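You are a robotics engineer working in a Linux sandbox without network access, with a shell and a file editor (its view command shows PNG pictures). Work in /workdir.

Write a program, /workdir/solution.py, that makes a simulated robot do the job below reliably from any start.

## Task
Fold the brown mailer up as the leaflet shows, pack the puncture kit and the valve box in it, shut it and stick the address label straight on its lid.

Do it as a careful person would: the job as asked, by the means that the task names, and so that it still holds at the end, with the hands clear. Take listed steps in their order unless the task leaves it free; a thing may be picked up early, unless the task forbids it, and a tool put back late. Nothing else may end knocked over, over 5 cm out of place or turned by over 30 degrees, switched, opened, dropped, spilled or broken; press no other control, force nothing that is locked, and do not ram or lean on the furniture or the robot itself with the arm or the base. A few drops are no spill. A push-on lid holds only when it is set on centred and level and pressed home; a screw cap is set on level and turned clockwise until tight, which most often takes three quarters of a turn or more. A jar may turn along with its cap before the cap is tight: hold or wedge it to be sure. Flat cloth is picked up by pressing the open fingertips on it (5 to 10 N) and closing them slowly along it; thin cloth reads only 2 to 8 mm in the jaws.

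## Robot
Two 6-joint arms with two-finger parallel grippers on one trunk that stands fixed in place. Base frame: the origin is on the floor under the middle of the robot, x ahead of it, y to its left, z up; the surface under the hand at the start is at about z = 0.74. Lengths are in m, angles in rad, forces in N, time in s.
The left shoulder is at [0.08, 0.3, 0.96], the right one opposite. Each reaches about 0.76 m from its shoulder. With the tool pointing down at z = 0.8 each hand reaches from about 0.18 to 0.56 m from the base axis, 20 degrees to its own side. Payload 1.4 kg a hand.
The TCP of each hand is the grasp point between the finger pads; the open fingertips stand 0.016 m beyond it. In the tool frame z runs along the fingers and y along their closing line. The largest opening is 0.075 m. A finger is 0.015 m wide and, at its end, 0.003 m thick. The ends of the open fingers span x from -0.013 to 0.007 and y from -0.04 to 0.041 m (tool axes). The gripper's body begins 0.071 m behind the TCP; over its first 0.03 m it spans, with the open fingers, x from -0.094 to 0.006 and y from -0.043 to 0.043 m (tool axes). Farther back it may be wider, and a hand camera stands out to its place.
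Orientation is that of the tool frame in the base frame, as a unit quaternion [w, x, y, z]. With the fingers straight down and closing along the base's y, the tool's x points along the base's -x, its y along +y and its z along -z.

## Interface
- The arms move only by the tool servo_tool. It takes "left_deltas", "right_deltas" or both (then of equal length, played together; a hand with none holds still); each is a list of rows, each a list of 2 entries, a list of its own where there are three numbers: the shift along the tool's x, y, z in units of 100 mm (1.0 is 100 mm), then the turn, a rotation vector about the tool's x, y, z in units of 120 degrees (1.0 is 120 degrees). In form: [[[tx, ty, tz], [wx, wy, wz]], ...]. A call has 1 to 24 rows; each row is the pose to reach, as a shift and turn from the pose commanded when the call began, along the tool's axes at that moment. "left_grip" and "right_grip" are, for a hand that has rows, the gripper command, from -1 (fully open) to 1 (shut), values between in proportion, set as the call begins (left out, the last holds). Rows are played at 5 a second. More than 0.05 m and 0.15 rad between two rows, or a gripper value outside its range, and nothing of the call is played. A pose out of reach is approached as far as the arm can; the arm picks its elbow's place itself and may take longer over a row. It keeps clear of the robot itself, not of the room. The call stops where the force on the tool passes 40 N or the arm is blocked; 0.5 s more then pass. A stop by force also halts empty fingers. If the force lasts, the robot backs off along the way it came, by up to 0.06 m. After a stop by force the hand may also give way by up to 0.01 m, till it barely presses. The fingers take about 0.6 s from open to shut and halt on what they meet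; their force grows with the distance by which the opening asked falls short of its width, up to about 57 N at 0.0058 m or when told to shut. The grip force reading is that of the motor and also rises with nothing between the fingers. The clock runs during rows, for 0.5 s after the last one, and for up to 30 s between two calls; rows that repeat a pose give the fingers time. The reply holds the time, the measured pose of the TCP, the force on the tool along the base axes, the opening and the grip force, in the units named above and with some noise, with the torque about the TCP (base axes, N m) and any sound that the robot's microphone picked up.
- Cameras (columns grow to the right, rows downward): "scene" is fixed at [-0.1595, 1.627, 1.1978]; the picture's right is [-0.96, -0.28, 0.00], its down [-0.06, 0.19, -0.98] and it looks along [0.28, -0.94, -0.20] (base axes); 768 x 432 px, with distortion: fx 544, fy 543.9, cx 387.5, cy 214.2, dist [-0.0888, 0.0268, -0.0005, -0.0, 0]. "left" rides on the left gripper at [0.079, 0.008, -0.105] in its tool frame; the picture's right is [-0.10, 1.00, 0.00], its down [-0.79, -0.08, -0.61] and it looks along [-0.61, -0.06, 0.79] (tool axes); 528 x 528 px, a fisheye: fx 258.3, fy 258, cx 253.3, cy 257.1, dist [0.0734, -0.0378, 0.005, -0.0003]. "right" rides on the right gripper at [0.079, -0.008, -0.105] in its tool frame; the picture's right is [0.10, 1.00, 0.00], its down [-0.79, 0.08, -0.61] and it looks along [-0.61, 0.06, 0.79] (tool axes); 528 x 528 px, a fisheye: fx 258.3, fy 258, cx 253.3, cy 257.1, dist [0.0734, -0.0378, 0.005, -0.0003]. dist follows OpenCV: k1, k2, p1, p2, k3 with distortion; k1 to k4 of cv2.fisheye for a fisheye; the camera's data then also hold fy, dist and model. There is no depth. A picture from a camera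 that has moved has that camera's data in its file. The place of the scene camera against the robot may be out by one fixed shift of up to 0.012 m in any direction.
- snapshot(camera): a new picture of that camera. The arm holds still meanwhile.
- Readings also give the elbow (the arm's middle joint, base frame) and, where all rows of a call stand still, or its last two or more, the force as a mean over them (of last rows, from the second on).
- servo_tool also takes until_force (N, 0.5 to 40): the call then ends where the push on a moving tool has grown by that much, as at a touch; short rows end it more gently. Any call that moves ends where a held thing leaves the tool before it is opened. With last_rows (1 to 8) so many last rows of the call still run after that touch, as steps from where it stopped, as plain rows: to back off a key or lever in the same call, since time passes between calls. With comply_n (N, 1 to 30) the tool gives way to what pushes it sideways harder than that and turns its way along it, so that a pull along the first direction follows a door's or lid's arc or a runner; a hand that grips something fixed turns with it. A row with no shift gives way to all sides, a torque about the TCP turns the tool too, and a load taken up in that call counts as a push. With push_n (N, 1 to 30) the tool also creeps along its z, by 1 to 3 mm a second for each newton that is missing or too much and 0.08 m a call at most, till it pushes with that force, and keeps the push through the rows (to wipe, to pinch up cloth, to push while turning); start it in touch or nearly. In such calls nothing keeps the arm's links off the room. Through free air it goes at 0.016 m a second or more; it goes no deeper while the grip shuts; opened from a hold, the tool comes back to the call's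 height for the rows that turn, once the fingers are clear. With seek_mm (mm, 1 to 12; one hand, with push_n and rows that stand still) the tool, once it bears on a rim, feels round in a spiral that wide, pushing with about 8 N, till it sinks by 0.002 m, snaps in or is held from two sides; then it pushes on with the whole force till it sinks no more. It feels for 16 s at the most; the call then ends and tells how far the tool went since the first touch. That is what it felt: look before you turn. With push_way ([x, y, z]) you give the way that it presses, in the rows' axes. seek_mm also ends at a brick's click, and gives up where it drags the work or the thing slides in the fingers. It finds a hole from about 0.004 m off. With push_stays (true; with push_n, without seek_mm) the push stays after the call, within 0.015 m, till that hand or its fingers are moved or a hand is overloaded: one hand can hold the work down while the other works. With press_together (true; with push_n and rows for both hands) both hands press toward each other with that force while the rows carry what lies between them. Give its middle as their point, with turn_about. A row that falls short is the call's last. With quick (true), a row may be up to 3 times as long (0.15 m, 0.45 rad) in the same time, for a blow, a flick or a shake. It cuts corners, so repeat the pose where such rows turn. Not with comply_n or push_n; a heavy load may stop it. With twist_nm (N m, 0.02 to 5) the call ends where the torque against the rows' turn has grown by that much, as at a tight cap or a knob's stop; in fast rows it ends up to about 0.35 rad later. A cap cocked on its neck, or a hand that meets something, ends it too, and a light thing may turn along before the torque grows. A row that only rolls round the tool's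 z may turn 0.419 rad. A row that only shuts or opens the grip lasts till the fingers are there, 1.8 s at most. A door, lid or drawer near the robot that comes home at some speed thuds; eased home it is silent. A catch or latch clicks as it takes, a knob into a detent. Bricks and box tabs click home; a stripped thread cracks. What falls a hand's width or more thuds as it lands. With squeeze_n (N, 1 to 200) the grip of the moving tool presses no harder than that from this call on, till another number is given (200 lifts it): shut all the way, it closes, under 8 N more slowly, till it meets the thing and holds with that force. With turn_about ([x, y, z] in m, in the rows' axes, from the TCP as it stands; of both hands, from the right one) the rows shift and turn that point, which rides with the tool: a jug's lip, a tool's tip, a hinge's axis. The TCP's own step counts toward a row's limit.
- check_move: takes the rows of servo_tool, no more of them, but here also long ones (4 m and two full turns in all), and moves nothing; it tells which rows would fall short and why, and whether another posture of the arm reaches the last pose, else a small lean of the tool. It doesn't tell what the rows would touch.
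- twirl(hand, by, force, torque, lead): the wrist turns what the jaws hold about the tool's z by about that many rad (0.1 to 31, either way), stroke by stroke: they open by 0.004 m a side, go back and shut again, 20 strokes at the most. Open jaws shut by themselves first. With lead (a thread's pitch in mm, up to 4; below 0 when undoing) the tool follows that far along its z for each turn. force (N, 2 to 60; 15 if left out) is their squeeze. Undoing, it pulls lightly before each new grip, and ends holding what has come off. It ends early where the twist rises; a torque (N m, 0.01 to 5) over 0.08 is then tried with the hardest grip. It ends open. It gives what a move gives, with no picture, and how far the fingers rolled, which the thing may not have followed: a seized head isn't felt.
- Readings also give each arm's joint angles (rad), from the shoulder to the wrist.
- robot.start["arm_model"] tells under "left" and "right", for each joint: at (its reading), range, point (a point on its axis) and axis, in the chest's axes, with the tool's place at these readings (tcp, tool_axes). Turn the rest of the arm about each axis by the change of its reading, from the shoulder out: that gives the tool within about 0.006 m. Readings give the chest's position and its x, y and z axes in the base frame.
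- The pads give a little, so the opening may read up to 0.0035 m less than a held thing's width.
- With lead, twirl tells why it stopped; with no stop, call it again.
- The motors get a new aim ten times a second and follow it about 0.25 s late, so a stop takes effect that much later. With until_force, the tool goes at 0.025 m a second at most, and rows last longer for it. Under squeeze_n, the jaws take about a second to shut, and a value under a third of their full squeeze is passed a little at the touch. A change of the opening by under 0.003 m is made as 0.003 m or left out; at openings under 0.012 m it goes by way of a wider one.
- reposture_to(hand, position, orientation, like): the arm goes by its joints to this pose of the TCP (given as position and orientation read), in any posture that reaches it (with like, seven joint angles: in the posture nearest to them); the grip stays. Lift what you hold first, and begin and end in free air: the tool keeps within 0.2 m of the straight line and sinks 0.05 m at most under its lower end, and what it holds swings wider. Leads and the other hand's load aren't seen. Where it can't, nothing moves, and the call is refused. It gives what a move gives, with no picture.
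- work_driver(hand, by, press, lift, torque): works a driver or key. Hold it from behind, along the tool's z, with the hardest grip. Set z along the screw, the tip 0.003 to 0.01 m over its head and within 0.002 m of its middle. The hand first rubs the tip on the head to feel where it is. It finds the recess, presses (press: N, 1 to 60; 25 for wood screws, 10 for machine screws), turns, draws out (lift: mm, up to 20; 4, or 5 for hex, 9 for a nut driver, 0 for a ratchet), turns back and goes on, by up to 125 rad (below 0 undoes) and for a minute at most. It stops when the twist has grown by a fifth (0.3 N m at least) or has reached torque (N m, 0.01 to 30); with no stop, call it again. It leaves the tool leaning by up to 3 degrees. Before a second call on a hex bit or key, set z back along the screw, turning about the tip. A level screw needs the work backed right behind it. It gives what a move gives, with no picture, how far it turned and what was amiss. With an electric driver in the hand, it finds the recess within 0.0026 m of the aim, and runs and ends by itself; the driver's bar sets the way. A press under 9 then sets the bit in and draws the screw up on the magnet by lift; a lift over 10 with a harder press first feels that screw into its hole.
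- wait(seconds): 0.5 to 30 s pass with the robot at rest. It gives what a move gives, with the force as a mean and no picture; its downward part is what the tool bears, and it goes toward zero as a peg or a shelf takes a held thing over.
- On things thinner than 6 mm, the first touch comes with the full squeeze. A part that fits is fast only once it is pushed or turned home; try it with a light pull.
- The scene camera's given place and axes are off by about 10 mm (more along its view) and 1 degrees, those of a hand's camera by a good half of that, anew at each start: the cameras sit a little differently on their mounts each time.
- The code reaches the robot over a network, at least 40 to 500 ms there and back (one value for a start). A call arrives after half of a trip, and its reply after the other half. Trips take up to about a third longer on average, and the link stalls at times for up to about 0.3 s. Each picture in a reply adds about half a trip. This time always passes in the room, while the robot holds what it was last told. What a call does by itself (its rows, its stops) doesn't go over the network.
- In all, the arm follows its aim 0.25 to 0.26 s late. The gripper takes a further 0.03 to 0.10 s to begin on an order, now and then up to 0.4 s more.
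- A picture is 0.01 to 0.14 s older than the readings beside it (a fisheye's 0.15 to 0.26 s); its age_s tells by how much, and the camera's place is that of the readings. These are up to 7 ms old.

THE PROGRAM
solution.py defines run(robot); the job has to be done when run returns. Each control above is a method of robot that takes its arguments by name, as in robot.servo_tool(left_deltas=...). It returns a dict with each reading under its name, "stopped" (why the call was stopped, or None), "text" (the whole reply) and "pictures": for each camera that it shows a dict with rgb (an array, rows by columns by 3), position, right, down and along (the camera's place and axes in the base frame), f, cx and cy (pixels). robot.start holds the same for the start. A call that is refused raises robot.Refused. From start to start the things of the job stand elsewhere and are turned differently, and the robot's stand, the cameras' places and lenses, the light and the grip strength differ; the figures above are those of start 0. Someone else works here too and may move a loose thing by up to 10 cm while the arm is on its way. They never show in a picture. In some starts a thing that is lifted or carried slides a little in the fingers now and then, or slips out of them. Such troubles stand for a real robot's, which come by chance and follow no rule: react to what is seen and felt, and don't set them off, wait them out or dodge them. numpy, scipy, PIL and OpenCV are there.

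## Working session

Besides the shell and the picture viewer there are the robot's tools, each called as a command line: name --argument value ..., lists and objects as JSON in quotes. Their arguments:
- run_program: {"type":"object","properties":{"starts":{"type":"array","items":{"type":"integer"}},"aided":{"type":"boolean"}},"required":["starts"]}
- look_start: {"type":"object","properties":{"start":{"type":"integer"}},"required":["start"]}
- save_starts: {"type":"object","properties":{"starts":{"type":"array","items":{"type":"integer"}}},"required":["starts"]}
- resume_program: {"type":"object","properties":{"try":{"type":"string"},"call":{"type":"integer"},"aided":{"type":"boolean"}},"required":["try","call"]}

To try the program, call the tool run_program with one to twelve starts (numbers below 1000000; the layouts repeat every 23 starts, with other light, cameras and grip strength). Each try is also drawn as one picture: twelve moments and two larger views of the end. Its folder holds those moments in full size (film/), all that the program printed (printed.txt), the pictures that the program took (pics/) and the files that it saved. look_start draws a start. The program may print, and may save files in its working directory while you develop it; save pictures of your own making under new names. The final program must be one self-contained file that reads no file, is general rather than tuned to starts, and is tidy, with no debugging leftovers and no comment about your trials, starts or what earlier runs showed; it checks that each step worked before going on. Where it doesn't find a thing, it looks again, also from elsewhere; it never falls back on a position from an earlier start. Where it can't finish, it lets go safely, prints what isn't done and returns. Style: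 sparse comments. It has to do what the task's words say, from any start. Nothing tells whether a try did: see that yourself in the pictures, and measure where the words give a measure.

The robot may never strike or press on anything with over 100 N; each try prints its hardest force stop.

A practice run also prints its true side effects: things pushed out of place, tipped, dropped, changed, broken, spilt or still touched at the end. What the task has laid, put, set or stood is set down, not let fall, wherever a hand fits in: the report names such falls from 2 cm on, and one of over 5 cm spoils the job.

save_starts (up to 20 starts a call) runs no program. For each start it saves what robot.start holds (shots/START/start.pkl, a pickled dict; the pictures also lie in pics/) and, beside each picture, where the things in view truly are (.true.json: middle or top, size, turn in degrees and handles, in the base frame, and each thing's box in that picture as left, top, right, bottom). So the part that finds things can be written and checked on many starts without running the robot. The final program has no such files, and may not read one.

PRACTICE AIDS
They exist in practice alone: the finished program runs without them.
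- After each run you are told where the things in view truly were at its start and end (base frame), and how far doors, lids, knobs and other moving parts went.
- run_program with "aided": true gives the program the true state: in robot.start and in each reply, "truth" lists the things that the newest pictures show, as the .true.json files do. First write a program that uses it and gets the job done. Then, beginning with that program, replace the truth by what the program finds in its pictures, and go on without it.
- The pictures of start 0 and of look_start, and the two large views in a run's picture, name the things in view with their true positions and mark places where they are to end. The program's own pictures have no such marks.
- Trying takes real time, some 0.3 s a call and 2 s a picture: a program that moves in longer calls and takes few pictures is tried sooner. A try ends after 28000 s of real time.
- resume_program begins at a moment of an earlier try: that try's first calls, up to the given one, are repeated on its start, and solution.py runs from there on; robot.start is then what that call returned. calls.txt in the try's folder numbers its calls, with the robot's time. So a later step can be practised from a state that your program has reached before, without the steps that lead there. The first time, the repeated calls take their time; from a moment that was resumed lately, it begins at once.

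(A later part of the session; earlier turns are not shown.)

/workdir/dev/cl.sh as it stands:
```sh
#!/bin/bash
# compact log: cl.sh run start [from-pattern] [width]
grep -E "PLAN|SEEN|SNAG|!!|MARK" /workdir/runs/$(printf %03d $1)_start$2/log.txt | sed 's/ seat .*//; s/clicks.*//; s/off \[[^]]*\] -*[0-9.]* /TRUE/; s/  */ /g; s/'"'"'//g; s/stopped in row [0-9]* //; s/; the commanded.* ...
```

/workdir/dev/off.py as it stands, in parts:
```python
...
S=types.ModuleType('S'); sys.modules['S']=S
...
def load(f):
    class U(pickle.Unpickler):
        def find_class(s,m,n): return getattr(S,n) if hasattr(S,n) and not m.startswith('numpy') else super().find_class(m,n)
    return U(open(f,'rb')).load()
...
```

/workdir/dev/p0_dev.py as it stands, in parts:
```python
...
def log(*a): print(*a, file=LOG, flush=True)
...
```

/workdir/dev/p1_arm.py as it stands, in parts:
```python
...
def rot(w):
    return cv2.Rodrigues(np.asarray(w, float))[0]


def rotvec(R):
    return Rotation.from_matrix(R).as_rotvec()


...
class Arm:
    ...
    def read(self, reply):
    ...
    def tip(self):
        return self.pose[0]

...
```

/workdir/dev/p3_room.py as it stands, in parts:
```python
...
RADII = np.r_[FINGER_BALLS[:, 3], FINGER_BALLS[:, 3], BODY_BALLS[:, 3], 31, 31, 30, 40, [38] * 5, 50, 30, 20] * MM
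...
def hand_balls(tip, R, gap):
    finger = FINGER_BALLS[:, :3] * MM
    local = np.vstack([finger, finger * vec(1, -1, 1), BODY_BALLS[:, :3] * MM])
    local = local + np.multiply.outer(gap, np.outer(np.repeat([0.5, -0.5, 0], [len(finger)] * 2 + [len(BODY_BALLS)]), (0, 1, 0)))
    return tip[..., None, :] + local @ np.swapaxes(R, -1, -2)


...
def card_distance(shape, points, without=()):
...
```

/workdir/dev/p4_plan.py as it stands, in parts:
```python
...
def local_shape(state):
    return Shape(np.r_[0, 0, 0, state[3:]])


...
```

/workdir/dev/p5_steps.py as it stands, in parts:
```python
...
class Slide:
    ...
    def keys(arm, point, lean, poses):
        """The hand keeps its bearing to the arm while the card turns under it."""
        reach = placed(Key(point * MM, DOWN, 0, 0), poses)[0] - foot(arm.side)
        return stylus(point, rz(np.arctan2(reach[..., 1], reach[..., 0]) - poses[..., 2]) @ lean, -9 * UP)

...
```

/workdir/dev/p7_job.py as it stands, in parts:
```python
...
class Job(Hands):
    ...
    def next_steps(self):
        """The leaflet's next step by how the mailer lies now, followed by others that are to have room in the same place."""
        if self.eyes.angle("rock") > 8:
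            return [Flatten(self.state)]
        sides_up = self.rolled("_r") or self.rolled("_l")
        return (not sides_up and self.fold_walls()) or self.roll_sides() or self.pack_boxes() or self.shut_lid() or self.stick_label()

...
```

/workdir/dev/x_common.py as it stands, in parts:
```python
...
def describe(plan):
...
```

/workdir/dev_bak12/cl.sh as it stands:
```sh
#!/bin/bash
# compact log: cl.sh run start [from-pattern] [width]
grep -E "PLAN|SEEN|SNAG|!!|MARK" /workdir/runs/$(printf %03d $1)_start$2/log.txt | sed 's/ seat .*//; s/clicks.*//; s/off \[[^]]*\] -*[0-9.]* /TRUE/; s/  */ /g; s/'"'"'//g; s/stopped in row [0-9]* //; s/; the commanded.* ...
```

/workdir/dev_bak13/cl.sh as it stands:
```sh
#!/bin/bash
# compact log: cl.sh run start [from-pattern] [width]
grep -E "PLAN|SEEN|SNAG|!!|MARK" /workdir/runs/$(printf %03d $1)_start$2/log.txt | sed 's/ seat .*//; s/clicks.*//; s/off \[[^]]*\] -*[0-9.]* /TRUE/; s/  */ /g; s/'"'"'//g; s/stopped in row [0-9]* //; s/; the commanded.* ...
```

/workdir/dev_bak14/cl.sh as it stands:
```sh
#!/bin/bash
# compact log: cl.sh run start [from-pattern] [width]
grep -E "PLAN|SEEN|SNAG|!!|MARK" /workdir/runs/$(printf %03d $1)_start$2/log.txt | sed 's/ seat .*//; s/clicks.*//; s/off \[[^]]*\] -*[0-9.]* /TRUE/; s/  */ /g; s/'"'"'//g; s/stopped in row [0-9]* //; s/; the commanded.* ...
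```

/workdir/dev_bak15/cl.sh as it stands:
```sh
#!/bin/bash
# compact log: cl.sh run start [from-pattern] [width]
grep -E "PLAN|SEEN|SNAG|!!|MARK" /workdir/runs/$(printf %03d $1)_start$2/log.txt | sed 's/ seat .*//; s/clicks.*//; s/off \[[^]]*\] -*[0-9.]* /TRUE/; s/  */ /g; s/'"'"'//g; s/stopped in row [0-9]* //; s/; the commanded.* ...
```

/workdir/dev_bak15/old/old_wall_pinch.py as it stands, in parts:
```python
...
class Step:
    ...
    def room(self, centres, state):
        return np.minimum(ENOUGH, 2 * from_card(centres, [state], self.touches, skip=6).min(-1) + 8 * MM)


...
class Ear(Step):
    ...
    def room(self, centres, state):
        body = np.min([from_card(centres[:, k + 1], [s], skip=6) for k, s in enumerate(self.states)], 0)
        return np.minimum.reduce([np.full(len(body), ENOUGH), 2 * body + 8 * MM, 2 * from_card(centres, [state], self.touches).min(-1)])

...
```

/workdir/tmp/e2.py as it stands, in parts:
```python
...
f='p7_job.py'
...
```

```bash
cd /workdir/dev; ./cl.sh 84 24 | sed -n 12,21p | cut -c1-260; awk '/^PLAN Roll/{n++} n==1{print} /^MARK/{if(n==1) exit}' ../runs/084_start24/log.txt | cut -c1-210 | head -70
```

```text
m11@290 Ear back_ear_r 15.0 r =>  0.98 [451.4 39.7 -89.9] {front: 65, back: 86, front_ear_r: 59, back_ear_r: 54, wing_r: 72, front_ear_l: 93} TRUE{} 
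m12@320 Ear front_ear_r 25.1 r =>  0.98 [451.8 40. -89.9] {front: 68, front_ear_r: 90, back_ear_l: 91} TRUE{} 
m13@352 Ear back_ear_r 25.0 r =>  0.97 [450.6 39.1 -90.3] {back_ear_r: 92, back_ear_l: 87} TRUE{} 
m14@382 aside valve box 6 =>  0.96 [450.8 40.3 -90. ] {back_ear_r: 94, wing_r: 75} TRUE{back_ear_r: (94, 92)} 
m15@415 Carry 30.0  =>  0.98 [416.4 161.7 -90.4] {back_ear_r: 91, wing_r: 72} TRUE{} 
m16@433 Roll inner_r 19.5 r =>  0.96 [412. 155.6 -91.4] {front: 84, back: 82, outer_r: 59, top_r: 42, inner_r: 63, wing_r: 70} TRUE{back_ear_r: (91, 88), top_r: (42, 35), inner_r: (63, 73)} 
m17@501 Pinch back_ear_l 3.2 l =>  0.96 [412.4 154.5 -91.1] {back: 92, outer_r: 56, top_r: 51, inner_r: 66} TRUE{back_ear_r: (92, 88), top_r: (51, 37), inner_r: (66, 80)} 
m18@522 Roll inner_r 10.1 r | !! (right hand): the held thing left the tool | !! (right hand): the held thing left the tool =>  0.96 [410. 154.5 -91.7] {back: 89, outer_r: 63, top_r: 43, wing_r: 72, back_ear_l: 89} TRUE{
m19@585 Carry 30.0  =>  0.92 [418.4 40.3 -90.2] {front_ear_r: 91, top_r: 40, inner_r: 71} TRUE{front_ear_r: (91, 89), top_r: (40, 36), inner_r: (71, 78)} 
m20@604 Roll inner_r 15.9 r | !! (right hand): the held thing left the tool | !! (right hand): the held thing left the tool | !! (right hand): the held thing left the tool =>  0.98 [428.4 39.6 -90.4] {back: 88, front_ear
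PLAN Roll inner_r 19.5 right [1, -5, 40] seat [(-25, -88), 1, -45]
   route [0, 1] cost 0.51 tight [ 54.8 115.3] 
434 r [ 502.1 -142.4  230.3] e [-0.7  0.1  0.3] F [0. 2. 1.] g 0.0/43  
   route [0, 15, 1] cost 0.40 tight [115.2  17.6] 
435 l [-27.7 -85.1  63. ] e [-2.7  0.8 -0.9] F [ 1. -2.  1.] g 35.6/0  
436 l [-24.4 -83.8  65.9] e [0.6 2.1 2. ] F [-0.  1. -2.] g 35.6/0  
437 l [-24.4 -86.2  63.8] e [ 0.6 -0.3 -0. ] F [-0. -1.  0.] g 35.6/0  
438 snap left 
  fit 0.96 [101] off [-12.9   2.8] -0.5 {}
439 l [-24.7 -87.8  62.8] e [ 0.3 -1.9 -1.1] F [-0. -0.  1.] g 35.6/0  
440 l [-24.6 -71.   26.8] e [0.4 0.1 0.1] F [ 1. -2.  1.] g 35.6/0  
441 l [-23.9 -69.   27. ] e [1.1 2.2 0.3] F [-0. -1.  1.] g 2.6/24  mailer=(430, 159, 742, -91, 0)
442 l [-23.8 -61.6  29.3] e [1.2 1.4 0.8] F [ 1. -1.  2.] g 2.6/23  mailer=(428, 158, 741, -91, 0) front=86
   route [0, 19, 1] cost 0.53 tight [115.2  12.7] 
443 r [218.4  -3.4  14.3] e [ 0.1 -3.  -2.7] F [-0.  0.  1.] g 0.0/43  
444 r [219.8  -0.5  16.7] e [ 1.4 -0.1 -0.3] F [ 0. -0. -1.] g 0.0/43  
445 snap right 
  fit 0.95 [121] off [-9.8  2. ] 0.2 {'inner_r': (3, 0)}
446 r [220.6  -0.   16.6] e [ 2.3  0.4 -0.4] F [-0.  1. -1.] g 0.0/43  
447 r [212.6   0.1   6.3] e [0.2 0.5 0.3] F [ 1. -1.  3.] g 0.0/43  
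448 l [-25.1 -64.8  61.4] e [-0.1 -1.8 -1.1] F [-1. -1. -2.] g 2.6/24  mailer=(426, 158, 758, -91, 15) front=71 back=85
449 r [193.1   1.4   6.7] e [3.8 1.8 0.6] F [ 5. -4.  5.] g 0.0/43  
450 l [-23.9 -63.9  29.7] e [ 1.1 -0.9  1.2] F [-2.  1. 14.] g 2.6/24  mailer=(426, 158, 742, -91, 0) inner_r=2 front=86 top_r=3 outer_r=6
451 r [194.3   1.   12.9] e [0.  1.4 1.4] F [0. 1. 1.] g 0.0/43  inner_r=3 top_r=4 outer_r=8
452 r [184.4   1.9  41.1] e [ 2.3  2.3 -0.9] F [ 3. -1. -2.] g 0.0/43  mailer=(426, 159, 742, -91, 0) inner_r=10 top_r=11 outer_r=15
453 r [160.    4.4  74.6] e [-2.6  4.8  6. ] F [ 2.  1. -1.] g 9.9/0 w[ 1.3  0.9 -0.2] inner_r=9 outer_r=39
454 r [144.1   3.7  85.9] e [-1.4  4.1  3.8] F [ 1.  0. -2.] g 29.9/0  inner_r=7 top_r=9 outer_r=58
455 r [121.9   2.1  90.7] e [-2.   2.5  3.8] F [ 3. -1.  0.] g 49.7/0  top_r=8 outer_r=76
456 r [94.   2.1 85.6] e [-0.4  2.5  3.5] F [ 5. -2.  2.] g 65.5/0  inner_r=10 top_r=13 outer_r=90 wing_r=123 back=81
457 r [78.5  5.4 72.7] e [1.8 5.8 0.6] F [4. 0. 3.] g 68.6/0  top_r=39 inner_r=14 outer_r=91 front_ear_r=93 back_ear_r=95 wing_r=73 back=74
458 r [71.2  4.2 63.3] e [2.5 4.6 0.1] F [ 4. -1.  3.] g 65.5/1  top_r=66 back_ear_r=100 back=78
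459 r [62.4  3.6 49.6] e [-1.5  4.   2.5] F [ 2. -1.  4.] g 57.7/1  mailer=(426, 159, 741, -91, 0) top_r=55 inner_r=57 outer_r=90 front_ear_r=91 back_ear_r=96
460 r [67.7  5.4 34.3] e [0.3 5.8 5.1] F [ 2. -2.  4.] g 46.8/1  inner_r=88 outer_r=88 top_r=52 back_ear_r=89 back=79
461 r [67.4  5.  30.6] e [-3.6  5.4  7.9] F [ 1. -1.  5.] g 35.1/1 w[1.1 1.2 0. ] mailer=(426, 157, 741, -91, 0) inner_r=97 top_r=51 front_ear_r=90
462 r [71.4  4.8 28.5] e [-3.1  5.2  9.1] F [ 2. -2.  2.] g 26.8/5  inner_r=106 outer_r=89 top_r=50 back=80
463 r [73.4  3.5 25.5] e [-1.6  3.9 10.6] F [ 1. -1.  4.] g 26.5/1  top_r=51 back_ear_r=90 back=81
464 r [80.3  3.8 24. ] e [5.3 4.2 9.2] F [ 2. -0.  5.] g 8.6/35 w[ 1.3 -1.  -0.6] inner_r=121 outer_r=90 top_r=58 back=82
465 r [81.1  5.2 25. ] e [4.1 5.6 7.1] F [ 0. -2.  3.] g 8.6/34 w[ 1.4 -0.7 -0.8] 
466 r [81.1  5.2 25. ] e [4.1 5.6 7.1] F [-0. -1.  2.] g 8.6/33 w[ 1.4 -0.6 -0.9] 
467 r [81.2  5.2 25. ] e [2.2 5.6 7.1] F [ 0. -1.  2.] g 8.6/34 w[ 1.3 -0.6 -0.9] 
468 r [81.4  5.5 24.1] e [2.4 5.9 6.2] F [-1.  1.  2.] g 9.1/8 w[ 1.4 -0.4 -0.7] inner_r=120 top_r=59 back=83
469 r [79.3  6.2 25. ] e [0.3 6.6 7.1] F [-1. -0.  5.] g 9.1/7 w[ 1.7  0.2 -0.5] inner_r=119 top_r=60
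470 r [77.5  7.4 23.6] e [-1.5  7.8  9.8] F [ 3. -3. 13.] g 9.1/8 w[ 2.1  0.4 -0.5] top_r=61
471 r [80.3  4.5 21.7] e [1.3 4.9 5.8] F [ 3. -1. -0.] g 9.1/8 w[ 1.4 -0.2 -0.5] mailer=(426, 157, 742, -91, 0) inner_r=118.7
472 r [78.4  4.3 21.6] e [-0.6  4.7  5.8] F [ 2. -0. -0.] g 14.3/2  inner_r=116.1 top_r=57
473 r [77.9  3.5 24.2] e [-1.1  3.9 -3.7] F [0. 0. 0.] g 14.3/1  mailer=(426, 157, 742, -91, 1) front=87
474 r [79.5  3.1 24.1] e [ 0.5  3.5 -3.8] F [-2.  1. -0.] g 9.1/4  inner_r=120 top_r=60
475 r [78.7  3.7 21.9] e [-0.3  4.1  4.1] F [ 0. -0.  6.] g 9.1/4  mailer=(426, 157, 741, -91, 0) inner_r=119 top_r=61
476 r [76.8  4.1 14.1] e [-2.2  4.5  0.3] F [-0.  0. 10.] g 9.1/5  inner_r=118.7
477 r [79.4  1.2 12.6] e [ 0.4  1.6 -3.2] F [ 1. -0. -0.] g 9.1/4  mailer=(426, 157, 742, -91, 0)
478 r [79.   1.1 13.2] e [-0.   1.5 -2.7] F [-0.  0. -0.] g 14.3/0  inner_r=117.4 front=86 top_r=59
479 r [77.8  0.5 21.1] e [-1.2  0.9 -6.7] F [-0.  0. -3.] g 14.3/1  mailer=(426, 157, 743, -91, 1) top_r=56 front=88
480 r [79.8 -0.1 21.3] e [ 0.8  0.3 -6.5] F [ 1.  0. -4.] g 8.8/12  inner_r=120 top_r=59
481 r [79.   0.5 19.1] e [-0.   0.9  1.2] F [ 4. -2.  6.] g 8.8/12  mailer=(426, 157, 742, -91, 0) top_r=60
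482 r [77.8  3.3 19.8] e [-1.2  3.7  6. ] F [-1. -2. 14.] g 8.8/12  mailer=(426, 157, 741, -91, 0) inner_r=119
483 r [81.2  1.3 18.3] e [2.2 1.7 2.4] F [ 2. -0.  1.] g 8.8/12  mailer=(426, 157, 742, -91, 0) top_r=61 front=87
484 r [79.3  1.5 18.9] e [0.3 1.9 3. ] F [-0. -1.  0.] g 14.0/1  inner_r=116.9 top_r=57
485 r [78.5  1.  22.1] e [-0.5  1.4 -5.8] F [-1.  0. -3.] g 14.0/1  mailer=(426, 156, 743, -91, 1) front=88
486 r [80.3  0.8 21.7] e [ 1.3  1.2 -6.2] F [ 0.  1. -0.] g 9.1/5  inner_r=120 top_r=60
487 r [79.6  1.8 19.5] e [0.6 2.2 1.7] F [-1. -1.  6.] g 9.1/5  mailer=(426, 156, 742, -91, 0) inner_r=119 front=87
488 r [77.6  3.5 15.4] e [-1.4  3.9  1.5] F [-0.  0.  9.] g 9.1/6  mailer=(426, 156, 741, -91, 0) top_r=61
489 r [80.7  0.9 14.6] e [ 1.7  1.3 -1.3] F [ 1. -0. -1.] g 9.1/6  mailer=(426, 156, 742, -91, 0) inner_r=118.6
490 r [79.5  1.9 14.8] e [ 0.5  2.3 -1.1] F [-0.  0. -0.] g 28.1/0  outer_r=89 inner_r=112.3 top_r=54 front=86
491 r [81.6 -1.1 69.7] e [ 2.6 -0.7 -6.1] F [ 1. -1. -2.] g 28.1/0  top_r=36 inner_r=76 outer_r=79 back_ear_r=88
   route [0, 7, 1] cost 0.58 tight [ -6.1 115.3] 
492 r [ 502.5 -139.6  229.6] e [ 0.4  1.2 -0.4] F [-1.  1.  0.] g 28.1/0  inner_r=73 outer_r=60 top_r=35
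493 l [-22.2 -66.8  28.9] e [ 2.8 -3.5  0.4] F [-1.  2. -1.] g 2.6/24  mailer=(426, 154, 742, -91, 0) front=85
494 l [-21.9 -66.3  29. ] e [ 3.1 -3.   0.5] F [-1.  1. -2.] g 39.5/0  mailer=(426, 154, 741, -91, 0) front=82
495 l [-21.9 -66.5  69.7] e [ 3.1 -0.5  1.3] F [-0. -0. -1.] g 39.5/0  
   route [0, 1] cost 0.39 tight [10.7 60.7] 
```

```bash
cd /workdir/dev; ./cl.sh 84 29 | sed -n 12,19p | cut -c1-260; awk '/^PLAN Roll/{n++} n==1{print} /^MARK/{if(n==1) exit}' ../runs/084_start29/log.txt | cut -c1-210 | head -50
```

```text
m11@292 Ear front_ear_r 18.9 r =>  0.93 [388.8 70. -89.8] {lid: 3, tuck: -2, front_ear_r: 92} TRUE{} 
m12@321 Ear back_ear_l 22.3 l =>  0.91 [389.4 70.6 -89.9] {back: 86, back_ear_l: 87} TRUE{} 
m13@352 Carry 30.0  =>  0.93 [387.9 116.1 -97.6] {} TRUE{lid: (4, 1)} 
m14@369 Ear back_ear_r 14.1 r =>  0.93 [387.9 116.2 -96.9] {back: 82, lid: 1, back_ear_r: 88} TRUE{top_r: (-2, 0)} 
m15@404 Pinch back_ear_r 12.2 l =>  0.92 [387.3 118. -96.7] {back: 92} TRUE{top_r: (-3, 0)} 
m16@424 Roll inner_r 20.6 r | !! (right hand): the held thing left the tool =>  0.87 [385.8 119.6 -96.1] {front: 79, front_ear_r: 87, outer_r: 50, inner_r: 31} TRUE{outer_r: (50, 47), top_r: (-3, 31), inner_r: (31, 0)} 
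m17@497 Roll inner_r 19.1 r | !! (right hand): the held thing left the tool | !! (right hand): the held thing left the tool | !! (right hand): the held thing left the tool =>  0.80 [387.7 120.5 -95.6] {back: 89, lid: 2, 
m18@568 Pinch tuck 23.1 r =>  0.94 [385. 120.6 -95.4] {back: 81, lid: -2, front_ear_r: 92, back_ear_r: 87, outer_r: 30, top_r: 26} TRUE{inner_r: (49, 1)} 
PLAN Roll inner_r 20.6 right [1, -5, 30] seat [(-25, -88), 1, -45]
   route [0, 1] cost 0.50 tight [ 64.1 115.3] 
425 r [316.8  29.6 236.6] e [-151.8   92.4    6.6] F [-1.  4.  0.] g 0.0/46 w[ 7.7  9.9 69.8] 
426 r [467.7 -61.4 230.3] e [-0.9  1.4  0.3] F [0. 3. 2.] g 0.0/45  
   route [0, 15, 1] cost 0.39 tight [115.2  17.6] 
427 l [-109.4  -90.5  121. ] e [-84.4  -8.7  56. ] F [-0.  2.  1.] g 36.3/0 w[-25.3   9.2  37.9] 
428 l [-26.2 -79.9  65.1] e [-1.2  2.   0.1] F [ 1. -1.  1.] g 36.3/0  
429 snap left 
  fit 0.97 [103] off [ 0.5 12.3] 2.4 {'inner_l': (3, 0)}
430 l [-25.8 -79.9  65.2] e [-0.8  2.   0.2] F [ 0. -1.  0.] g 36.3/0  
431 l [-26. -68.  27.] e [-1.   1.5 -0. ] F [ 1. -2.  1.] g 36.3/0  
432 l [-25.8 -66.9  27.3] e [-0.8  2.6  0.4] F [ 0. -0.  0.] g 2.5/25  mailer=(389, 106, 742, -99, 0)
433 l [-24.4 -60.4  28.9] e [0.6 2.7 0.7] F [-0. -3.  2.] g 2.5/25  mailer=(389, 106, 741, -99, 0) front=86
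   route [0, 1] cost 0.44 tight [115.5  12.4] 
434 r [219.2  -1.1  16.2] e [ 1.4 -1.3 -0.2] F [-0.  1.  2.] g 0.0/46  
435 snap right 
  fit 0.94 [156] off [-3.  13.2] 1.9 {'top_r': (-3, 0), 'inner_r': (3, 0)}
436 r [217.9  -1.6  17. ] e [ 0.1 -1.8  0.7] F [ 1.  2. -2.] g 0.0/45  
437 r [211.5   0.1   6.7] e [-0.3 -0.1  1.4] F [1. 0. 0.] g 0.0/46  
438 l [-24.6 -61.5  62.9] e [0.4 1.6 0.7] F [ 1. -0. -1.] g 2.5/26  mailer=(384, 107, 759, -99, 16) front=71 back=91
439 r [195.9   1.7   3.6] e [ 7.   1.5 -1.8] F [ 2. -1.  1.] g 0.0/45  mailer=(385, 109, 759, -99, 16) inner_r=-1 top_r=-1
440 l [-24.  -62.9  30.2] e [1.  0.2 2. ] F [-1. -1. 14.] g 2.5/25  mailer=(384, 110, 742, -99, 0) inner_r=2 front=87 top_r=2 outer_r=4
441 r [194.8   1.4  13.2] e [1.2 1.2 2.4] F [-0.  1.  1.] g 0.0/45  inner_r=3 top_r=4 outer_r=7
442 r [182.9   2.2  43.6] e [1.4 2.  2.2] F [ 3. -1. -0.] g 0.0/45  mailer=(385, 110, 742, -99, 0) inner_r=11 front=86 top_r=12 outer_r=17
443 r [158.1   2.5  73.6] e [-4.   2.3  5.6] F [ 2. -0. -2.] g 9.9/0  mailer=(385, 110, 742, -99, 1) inner_r=8 front=87 top_r=9 outer_r=43
444 r [143.6   0.5  83.9] e [-1.3  0.3  2.4] F [ 1.  1. -3.] g 29.8/0  mailer=(385, 110, 744, -99, 2) inner_r=7 front=88 top_r=8 outer_r=59
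445 r [121.4   1.8  89.6] e [-1.9  1.6  3.4] F [ 3. -1.  0.] g 49.6/0  mailer=(385, 110, 742, -99, 1) front=87 outer_r=76 back_ear_r=89
446 r [89.2  1.5 89.1] e [-4.6  1.4  7.6] F [ 3. -1.  2.] g 65.7/0 w[0.9 1.7 0.2] mailer=(385, 110, 742, -99, 0) inner_r=10 front=86 top_r=11 outer_r=90 back_ear_r=90
447 r [74.3 -2.8 76.4] e [-2. -3.  5.] F [ 5. -1.  5.] g 68.5/0  mailer=(385, 110, 741, -99, 0) inner_r=0 top_r=0 outer_r=73 back_ear_r=89
448 r [62.7 -1.4 72.2] e [-5.7 -1.6  9.7] F [ 4. -3.  8.] g 65.4/0 w[0.5 1.5 0.8] outer_r=81
449 r [54.9 -0.1 67.2] e [-8.7 -0.3 20.9] F [ 4. -4. 12.] g 57.3/0 w[1.2 1.7 1.1] outer_r=90 back_ear_r=90 back=90
450 r [98.3 -2.9 27.5] e [31.  -3.1 -0.7] F [ 2. -1.  7.] g 47.7/2 w[-0.6 -7.3  0.5] mailer=(385, 110, 742, -99, 0) top_r=50 outer_r=37 inner_r=14 front_ear_r=86 back_ear_r=88
451 r [101.5  -2.8  28.1] e [30.5 -3.   6.3] F [ 3. -1. 13.] g 37.2/26 w[-0.6 -6.8  1.1] mailer=(385, 110, 741, -99, 0) top_r=61 outer_r=40 inner_r=4 front_ear_r=78 front=83
452 r [100.2  -2.8  34.1] e [25.7 -3.  15.6] F [ 4. -3. 13.] g 29.1/35 w[-0.5 -5.9  1.1] top_r=56 outer_r=50 inner_r=0 front_ear_r=77 front=79
453 r [102.   -4.8  32.9] e [27.  -5.  18.9] F [ 4. -2. 14.] g 29.5/14 w[-0.8 -6.2  1. ] outer_r=49 inner_r=1
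454 r [102.   -4.7  32.8] e [27.  -4.9 18.8] F [ 5. -2. 13.] g 29.5/15 w[-0.8 -6.1  0.9] 
455 r [102.1  -4.3  32.7] e [25.1 -4.5 15.7] F [ 1. -1. 10.] g 29.8/16 w[-0.8 -5.3  0.7] outer_r=48
456 r [101.9  -4.3  32.9] e [24.9 -4.5 15.9] F [ 1. -1. 11.] g 29.5/26 w[-0.8 -5.2  0.8] top_r=55 outer_r=49
457 r [101.9  -4.1  33. ] e [22.9 -4.3 16. ] F [ 1. -1. 12.] g 29.1/26 w[-0.8 -5.   0.8] 
458 r [98.8 -3.  34.9] e [19.8 -3.2 17.9] F [ 3. -2. 12.] g 31.3/19 w[-0.4 -4.1  1. ] mailer=(385, 111, 741, -98, 0) top_r=50 outer_r=51 front_ear_r=81 front=82
459 r [98.  -2.3 36.2] e [19.  -2.5 19.2] F [ 1. -2. 14.] g 31.3/19 w[-0.2 -3.9  1. ] 
460 r [97.8 -1.2 37.3] e [18.8 -1.4 24.3] F [ 4. -4. 25.] g 31.3/19 w[-0.  -3.8  0.9] 
461 r [98.8 -3.4 34.7] e [19.8 -3.6 19.7] F [ 6. -4. 10.] g 31.0/18 w[-0.5 -4.3  1. ] outer_r=52
462 r [94.8 -3.  45.4] e [15.8 -3.1 30.4] F [ 0. -0.  0.] g 15.5/0 w[-0.4 -3.7  1.1] mailer=(385, 110, 742, -99, 0) top_r=28 inner_r=0 outer_r=69 front=86 front_ear_r=87
   !! stopped in row 2 (right hand): the held thing left the tool; the commanded pose is now the measured one ['stopped in row 2 (right hand): the held thing left the tool; the commanded pose is now the measure
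463 l [-23.2 -63.6  28.6] e [ 1.8 -0.5  0.4] F [-1. -1. 16.] g 2.2/59 w[ 0.3 -1.6  0.1] 
463 r [92.2 -1.6 44.8] e [13.2 -1.8 29.8] F [ 5. -5. 14.] g 13.3/3 w[-0.3 -2.9  0.9] mailer=(384, 111, 741, -98, 0) top_r=29 inner_r=-1 outer_r=72 front=87
464 r [92.  -1.6 45.2] e [13.  -1.8 18.2] F [ 5. -4.  8.] g 13.3/2 w[-0.2 -2.9  0.9] top_r=28
465 r [85.2  1.2 45.7] e [ 6.2  1.  18.7] F [ 5. -4.  6.] g 30.4/1 w[ 0.2 -1.3  1. ] outer_r=70
466 r [93.4  1.6 41.8] e [14.4  1.4 24.8] F [ 7. -7. 19.] g 30.7/3 w[ 0.7 -3.1  0.6] top_r=41 inner_r=2 outer_r=58 front_ear_r=86
```

```bash
cd /workdir/dev; ./cl.sh 84 24 | sed -n 5,11p | cut -c1-260; awk '/^MARK m11 /{f=1} f{print} /^MARK m12 /{exit}' ../runs/084_start24/log.txt | grep -v "route\|bear" | cut -c1-200 | head -32; grep -h "^PLAN Ear" ../runs/08[0-4]_start*/log.txt | grep back_ear_r | awk '{$1="";$2="";print}' | cut -c1-110 | head -40
```

```text
m4@111 Front front 24.7 r =>  0.96 [388.1 26.7 -57.5] {front: 82} TRUE{} 
m5@141 Back back 11.5 l =>  0.97 [386.9 26.7 -57.8] {front: 76, back: 97, back_ear_r: -40, back_ear_l: -39} TRUE{} 
m6@169 Carry 29.6  =>  0.97 [420.9 38.2 -90.5] {} TRUE{} 
m7@187 Ear front_ear_l 24.2 l =>  0.96 [421. 38.6 -90.6] {front_ear_l: 92} TRUE{} 
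m8@215 Ear front_ear_r 16.0 r =>  0.96 [421.3 38.6 -90.3] {tuck: 2, front_ear_r: 90} TRUE{} 
m9@245 Ear back_ear_l 18.8 l =>  0.97 [420.9 38.7 -90.4] {back: 91, back_ear_l: 88} TRUE{} 
m10@274 Carry 30.0  =>  0.91 [ 434.3 22.3 -105.7] {front: 70, front_ear_l: 96} TRUE{} 
MARK m11 290
PLAN Ear back_ear_r 15.0 right 60/-20/45 90/0/30 120/40/15 120/40/15 seat [-23. -25.   5.] (120, 20, -15)
291 r [271.1 -11.6 193.8] e [-122.1   48.4  -36.2] F [ 0. -2. -1.] g 0.0/43 w[14.6 20.4 60.2] 
292 r [392.9 -60.3 230. ] e [-0.3 -0.2  0. ] F [-1.  0. -2.] g 0.0/43  
293 l [-23.2 -25.9  15.9] e [ 0.1 -0.5  0.9] F [-0. -2.  1.] g 0.0/43  
294 snap left 
  fit 0.96 [170] off [-11.    0.8] 0.3 {'front_ear_l': (96, 92)}
295 l [-23.2 -26.2  14.7] e [ 0.1 -0.8 -0.3] F [ 0. -3.  1.] g 0.0/44  
296 l [-21.2 -22.5   7.2] e [2.1 2.9 2.2] F [ 0.  1. 14.] g 0.0/43  
297 r [102.  114.7  26.9] e [1.4 0.9 0. ] F [ 0. -2.  2.] g 0.0/43  back_ear_r=-39
298 snap right 
  fit 0.89 [96] off [-11.2   1.2] 0.0 {'front_ear_l': (96, 92)}
299 r [101.8 115.2  26.7] e [ 1.2  1.3 -0.2] F [-0.  2. -0.] g 0.0/43  
300 r [101.3 104.5  15.9] e [ 2.1 -0.5 -2.4] F [ 0.  2. -0.] g 0.0/43  back_ear_r=-32
301 r [119.9  76.1  12.8] e [ 0.1 -4.7 -2.8] F [ 1. -2. -1.] g 0.0/43  back_ear_r=-5
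302 r [124.2  57.7  14. ] e [ 0.6 -0.7 -1.8] F [ 0.  2. -1.] g 0.0/43  back_ear_r=17
303 r [120.2  42.3  17.5] e [ 1.1  0.6 -0.7] F [-1.  2. -1.] g 0.0/44  back_ear_r=37 back=92
304 r [114.1  25.   13.5] e [14.4  0.3 -8.1] F [ 2.  2. -2.] g 0.0/43 w[-1.1 -2.2 -2.6] mailer=(449, 26, 742, -104, 0) back_ear_r=50 wing_r=45
305 r [87.4 20.6 18.1] e [ 7.5  0.5 -3.9] F [ 5. -0. -0.] g 0.0/43 w[-0.9 -0.8 -1.7] back_ear_r=81 wing_r=85
306 r [61.9 34.5 25.9] e [ 1.  10.2  5.8] F [ 5. -2.  1.] g 0.0/43 w[ 1.2  0.7 -2.1] mailer=(455, 30, 741, -99, 0) back_ear_r=107 wing_r=107 back=90
307 r [47.9 61.4 31.9] e [ 2.7 24.3 14.4] F [ 5. -1.  1.] g 0.0/43 w[ 3.8  1.7 -3.7] mailer=(464, 39, 741, -90, 0) back_ear_r=99 wing_r=125 back=85
308 r [47.6 56.2 29.5] e [ 2.3 19.1 12.1] F [ 4. -1.  1.] g 0.0/43 w[ 3.1  0.9 -3. ] back_ear_r=101 wing_r=126 back=86
310 r [99.7 25.8 21.3] e [ 0.   1.2 -0.3] F [-1.  1. -1.] g 0.0/43  front_ear_r=32 front=60 back_ear_r=56 back=84
311 r [120.3   6.   50.1] e [ 0.9 -0.3 -1.2] F [-2.  1. -0.] g 0.0/43  front=66 front_ear_r=59
312 r [395.7 -59.2 230.6] e [ 1.1 -0.7  0.6] F [-0. -1. -2.] g 0.0/43  lid=-1
313 l [-26. -36.  30.] e [-2.1  1.9 -2.1] F [ 1.  2. -1.] g 0.0/44  
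314 l [ 47.6  -8.3 171.6] e [ 1.   0.4 -2.8] F [-1.  0. -1.] g 0.0/43  wing_r=73
315 snap left 
316 l [-260.1 -244.7  230.5] e [-0.9  0.8  0.5] F [-1.  2.  0.] g 0.0/44  
317 r [267.4  -5.7 190.1] e [150.2   7.9  -8.3] F [ 1. -1. -1.] g 0.0/43 w[-27.  -25.3 -54.3] 
318 r [118.5 -13.9 196.3] e [ 1.3 -0.3 -2.1] F [0. 0. 1.] g 0.0/43  
319 snap right 
  back_ear_r 12.2 right 90/0/45 90/0/30 90/20/30 60/20/30 seat [-16. 2. 7.] (30, 40, 0)
  back_ear_r 15.1 right 120/20/30 120/0/30 60/0/30 60/20/30 seat [1. 4. 7.] (60, 40, -15)
  back_ear_r 23.5 right 180/40/15 120/40/30 150/40/0 150/40/0 seat [-21. -24. 5.] (90, 20, -15)
  back_ear_r 12.6 right 90/0/45 120/40/30 150/40/0 150/40/0 seat [-15. -33. 5.] (-30, 20, 15)
  back_ear_r 12.7 right 90/0/45 60/-20/30 30/-20/30 30/-20/30 seat [-16. 26. 7.] (30, 40, 15)
  back_ear_r 16.5 right 90/0/45 60/-20/45 60/-20/45 30/-20/45 seat [-21. -24. 5.] (90, 20, -15)
  back_ear_r 15.3 right 60/-20/30 60/-20/30 30/-20/45 30/-20/45 seat [-23. -25. 5.] (120, 20, -15)
  back_ear_r 15.2 right 60/-20/45 60/-20/30 60/0/30 60/20/30 seat [-16. 2. 7.] (30, 40, 0)
  back_ear_r 15.4 right 60/-20/45 60/-20/45 30/-20/45 30/-20/45 seat [-39. 24. 5.] (0, 20, 15)
  back_ear_r 12.2 right 150/40/30 150/40/30 120/40/30 120/40/15 seat [-23. -25. 5.] (120, 20, -15)
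  back_ear_r 16.1 right 60/-20/45 90/0/30 60/0/30 60/0/45 seat [16. 4. 5.] (120, 20, -30)
  back_ear_r 16.6 right 90/20/30 60/-20/45 60/-20/45 30/-20/45 seat [-23. -25. 5.] (120, 20, -15)
  back_ear_r 13.4 right 150/40/45 120/40/30 120/40/15 120/40/15 seat [-45. -24. 5.] (90, 20, 0)
  back_ear_r 12.5 right 90/0/15 120/40/30 120/40/30 120/40/15 seat [-15. -33. 5.] (-30, 20, 15)
  back_ear_r 16.2 right 60/-20/45 60/-20/45 60/-20/45 30/-20/45 seat [-45. -24. 5.] (90, 20, 0)
  back_ear_r 18.1 right 90/0/45 90/-20/45 90/-20/45 60/0/45 seat [-23. -25. 5.] (120, 20, -15)
  back_ear_r 13.9 right 150/40/45 120/40/30 120/40/15 120/40/15 seat [-48. -25. 5.] (120, 20, 0)
  back_ear_r 12.5 right 60/-20/30 60/-20/30 30/-20/45 30/-20/45 seat [-48. -25. 5.] (120, 20, 0)
  back_ear_r 23.4 right 180/40/15 120/40/30 120/40/15 120/40/15 seat [ 5. -33. 5.] (-30, 20, 15)
  back_ear_r 14.5 right 60/-20/30 60/-20/30 30/-20/45 30/-20/45 seat [-23. -25. 5.] (120, 20, -15)
  back_ear_r 12.1 right 120/0/30 90/0/30 60/0/45 30/-20/45 seat [-39. 24. 5.] (0, 20, 15)
  back_ear_r 15.0 right 60/-20/45 90/0/30 120/40/15 120/40/15 seat [-23. -25. 5.] (120, 20, -15)
  back_ear_r 25.0 right 30/-20/30 30/-20/30 30/-20/30 30/-20/45 seat [-23. 5. 5.] (120, 20, -15)
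  back_ear_r 10.5 right 150/40/30 120/40/30 120/40/30 120/40/15 seat [ 4. -4. 5.] (-30, 20, 30)
  back_ear_r 14.1 right 150/40/30 120/40/30 120/40/15 120/40/15 seat [18. 5. 6.] (90, 40, -30)
  back_ear_r 15.0 right 90/0/15 60/-20/30 60/-20/30 30/-20/45 seat [-16. 2. 7.] (30, 40, 0)
  back_ear_r 16.6 right 60/-20/45 60/-20/45 60/-20/45 30/-20/45 seat [16. 4. 5.] (120, 20, -30)
  back_ear_r 14.5 right 60/-20/30 60/-20/30 30/-20/45 30/-20/45 seat [-21. -24. 5.] (90, 20, -15)
  back_ear_r 17.0 right 60/-20/45 60/-20/30 30/-20/45 30/-20/45 seat [-48. -25. 5.] (120, 20, 0)
  back_ear_r 17.9 right 60/-20/45 60/-20/45 60/-20/45 30/-20/45 seat [-40. 27. 5.] (30, 20, 15)
  back_ear_r 16.5 right 60/-20/45 60/-20/45 60/-20/45 30/-20/45 seat [-21. -24. 5.] (90, 20, -15)
  back_ear_r 18.3 right 150/40/45 120/40/45 120/40/45 120/40/15 seat [-15. -33. 5.] (-30, 20, 15)
  back_ear_r 15.0 right 60/-20/30 90/0/30 60/0/30 30/-20/45 seat [-16. 26. 7.] (30, 40, 15)
  back_ear_r 16.8 right 90/20/30 60/-20/45 60/-20/45 30/-20/45 seat [16. 4. 5.] (120, 20, -30)
```

```bash
cd /workdir/dev; cat > /workdir/tmp/t33.py <<'EOF'
exec(open('/workdir/dev/off.py').read())
import re
for d in sorted(glob.glob('/workdir/runs/084_start*')):
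    txt=open(d+'/log.txt').read()
    for m,name in re.findall(r'MARK (m\d+) \d+\n(?:    try.*\n)*PLAN Ear (back_ear_.)',txt):
        J=load(f'{d}/{m}.pkl')[1]; S.J,S.B,S.E=J,J.body,J.eyes; J.room.whim=0
        step=J.next_steps()[0]; plan=step.best(J.room,J.state); keys=plan.way[0]
        out=[]
        wing='wing'+name[-2:]; others=[n for n in S.NAMES if n not in(wing,'lid')]
        for k in range(7):
            best=(1,0)
            for t in (0,0.25,0.5,0.75):
                R=keys.R[k]@S.rot(t*S.rotvec(keys.R[k].T@keys.R[k+1])); tip=keys.tip[k]*(1-t)+t*keys.tip[k+1]
                c=S.hand_balls(tip,R,0.0)+S.TABLE*S.UP
                dist=S.card_distance(S.local_shape(step.states[k]),c,others)-S.RADII[:len(c)]
                best=min(best,(dist.min(),int(dist.argmin())))
            out.append('%.0f(%d)'%(best[0]*1e3,best[1]))
        print(d[-7:],m,name,'%.1f'%(plan.score*1e3),S.describe(plan).split('seat')[0],' '.join(out),flush=True)
EOF
timeout 560 python3 /workdir/tmp/t33.py
```

```text
start24 m9 back_ear_l 18.8 90/0/-45 90/0/-45 90/0/-45 150/-20/-45  45(13) 44(18) 36(35) 22(32) 18(32) 25(29) 16(32)
start24 m11 back_ear_r 15.0 60/-20/45 90/0/30 120/40/15 120/40/15  45(41) 22(37) 15(34) 0(12) 9(25) 10(26) 9(26)
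start24 m13 back_ear_r 25.3 30/-20/30 30/-20/30 30/-20/30 30/-20/45  43(0) 38(5) 32(37) 22(37) 20(37) 23(37) 14(37)
start28 m13 back_ear_l 21.7 120/-20/-45 120/-20/-45 120/-20/-45 150/-20/-45  47(13) 46(13) 42(35) 33(32) 17(32) 14(32) 20(29)
start28 m16 back_ear_r 10.5 150/40/30 120/40/30 120/40/30 120/40/15  21(28) 16(28) 25(11) 23(12) 23(25) 30(25) 19(25)
start29 m12 back_ear_l 22.3 90/0/-45 120/-20/-45 120/-20/-45 150/-20/-45  45(13) 46(13) 44(18) 34(35) 32(32) 33(32) 16(29)
start29 m14 back_ear_r 14.1 150/40/30 120/40/30 120/40/15 120/40/15  36(37) 29(31) 22(28) 8(12) 13(25) 13(26) 12(26)
start33 m10 back_ear_l 19.9 90/0/-45 120/-20/-45 120/-20/-45 150/-20/-45  46(13) 46(13) 44(35) 34(35) 33(32) 35(32) 17(29)
start33 m12 back_ear_r 15.0 90/0/15 60/-20/30 60/-20/30 30/-20/45  10(39) 33(37) 24(37) 18(34) 15(34) 41(4) 23(31)
start34 m7 back_ear_l 16.0 90/-20/-30 90/-20/-30 120/-20/-45 120/0/-45  45(13) 39(18) 34(35) 34(35) 27(29) 10(29) 5(29)
start34 m9 back_ear_r 16.6 60/-20/45 60/-20/45 60/-20/45 30/-20/45  46(0) 46(0) 45(5) 38(34) 35(34) 40(31) 21(31)
start36 m8 back_ear_l 20.7 90/0/-45 120/-20/-45 120/-20/-45 150/-20/-45  46(13) 46(13) 44(35) 35(35) 19(32) 15(32) 18(29)
start36 m10 back_ear_r 14.5 60/-20/30 60/-20/30 30/-20/45 30/-20/45  26(41) 32(37) 24(37) 24(37) 47(0) 42(7) 24(31)
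start37 m8 back_ear_l 19.6 120/-20/-30 120/-20/-30 120/-20/-30 150/-20/-45  36(35) 27(35) 21(35) 12(32) 9(32) 38(17) 23(29)
start37 m11 back_ear_r 17.0 60/-20/45 60/-20/30 30/-20/45 30/-20/45  37(37) 27(37) 24(37) 24(34) 47(2) 40(4) 27(31)
start38 m11 back_ear_l 18.8 120/-20/-45 120/-20/-45 150/-20/-45 150/-20/-45  47(13) 46(13) 45(13) 44(13) 45(15) 37(29) 21(29)
start38 m12 back_ear_r 17.9 60/-20/45 60/-20/45 60/-20/45 30/-20/45  47(0) 46(0) 44(0) 36(34) 18(31) 13(31) 28(31)
start40 m11 back_ear_l 21.5 120/-20/-45 120/-20/-45 120/-20/-45 150/-20/-45  47(13) 46(13) 43(35) 33(32) 17(32) 14(32) 20(29)
start40 m13 back_ear_r 16.5 60/-20/45 60/-20/45 60/-20/45 30/-20/45  46(0) 46(0) 45(0) 37(34) 19(31) 15(31) 29(31)
start41 m11 back_ear_l 19.9 120/-20/-45 120/-20/-45 120/-20/-45 150/-20/-45  47(13) 46(13) 42(35) 32(32) 29(32) 37(29) 21(29)
start41 m13 back_ear_r 18.3 150/40/45 120/40/45 120/40/45 120/40/15  48(0) 45(10) 37(11) 26(11) 15(25) 25(26) 15(26)
start46 m18 back_ear_l 17.7 60/20/-30 90/0/-30 150/-20/-45 150/-20/-45  34(35) 23(35) 18(35) 43(13) 45(14) 33(32) 16(32)
start46 m20 back_ear_r 15.0 60/-20/30 90/0/30 60/0/30 30/-20/45  16(41) 20(37) 11(34) 9(34) 12(31) 10(28) 22(31)
start48 m9 back_ear_l 15.9 120/-20/-45 120/-20/-45 150/-20/-45 150/-20/-45  35(41) 46(13) 46(13) 43(13) 45(14) 34(32) 17(32)
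start48 m12 back_ear_r 16.8 90/20/30 60/-20/45 60/-20/45 30/-20/45  18(37) 46(0) 45(5) 38(37) 21(34) 17(34) 20(31)
```

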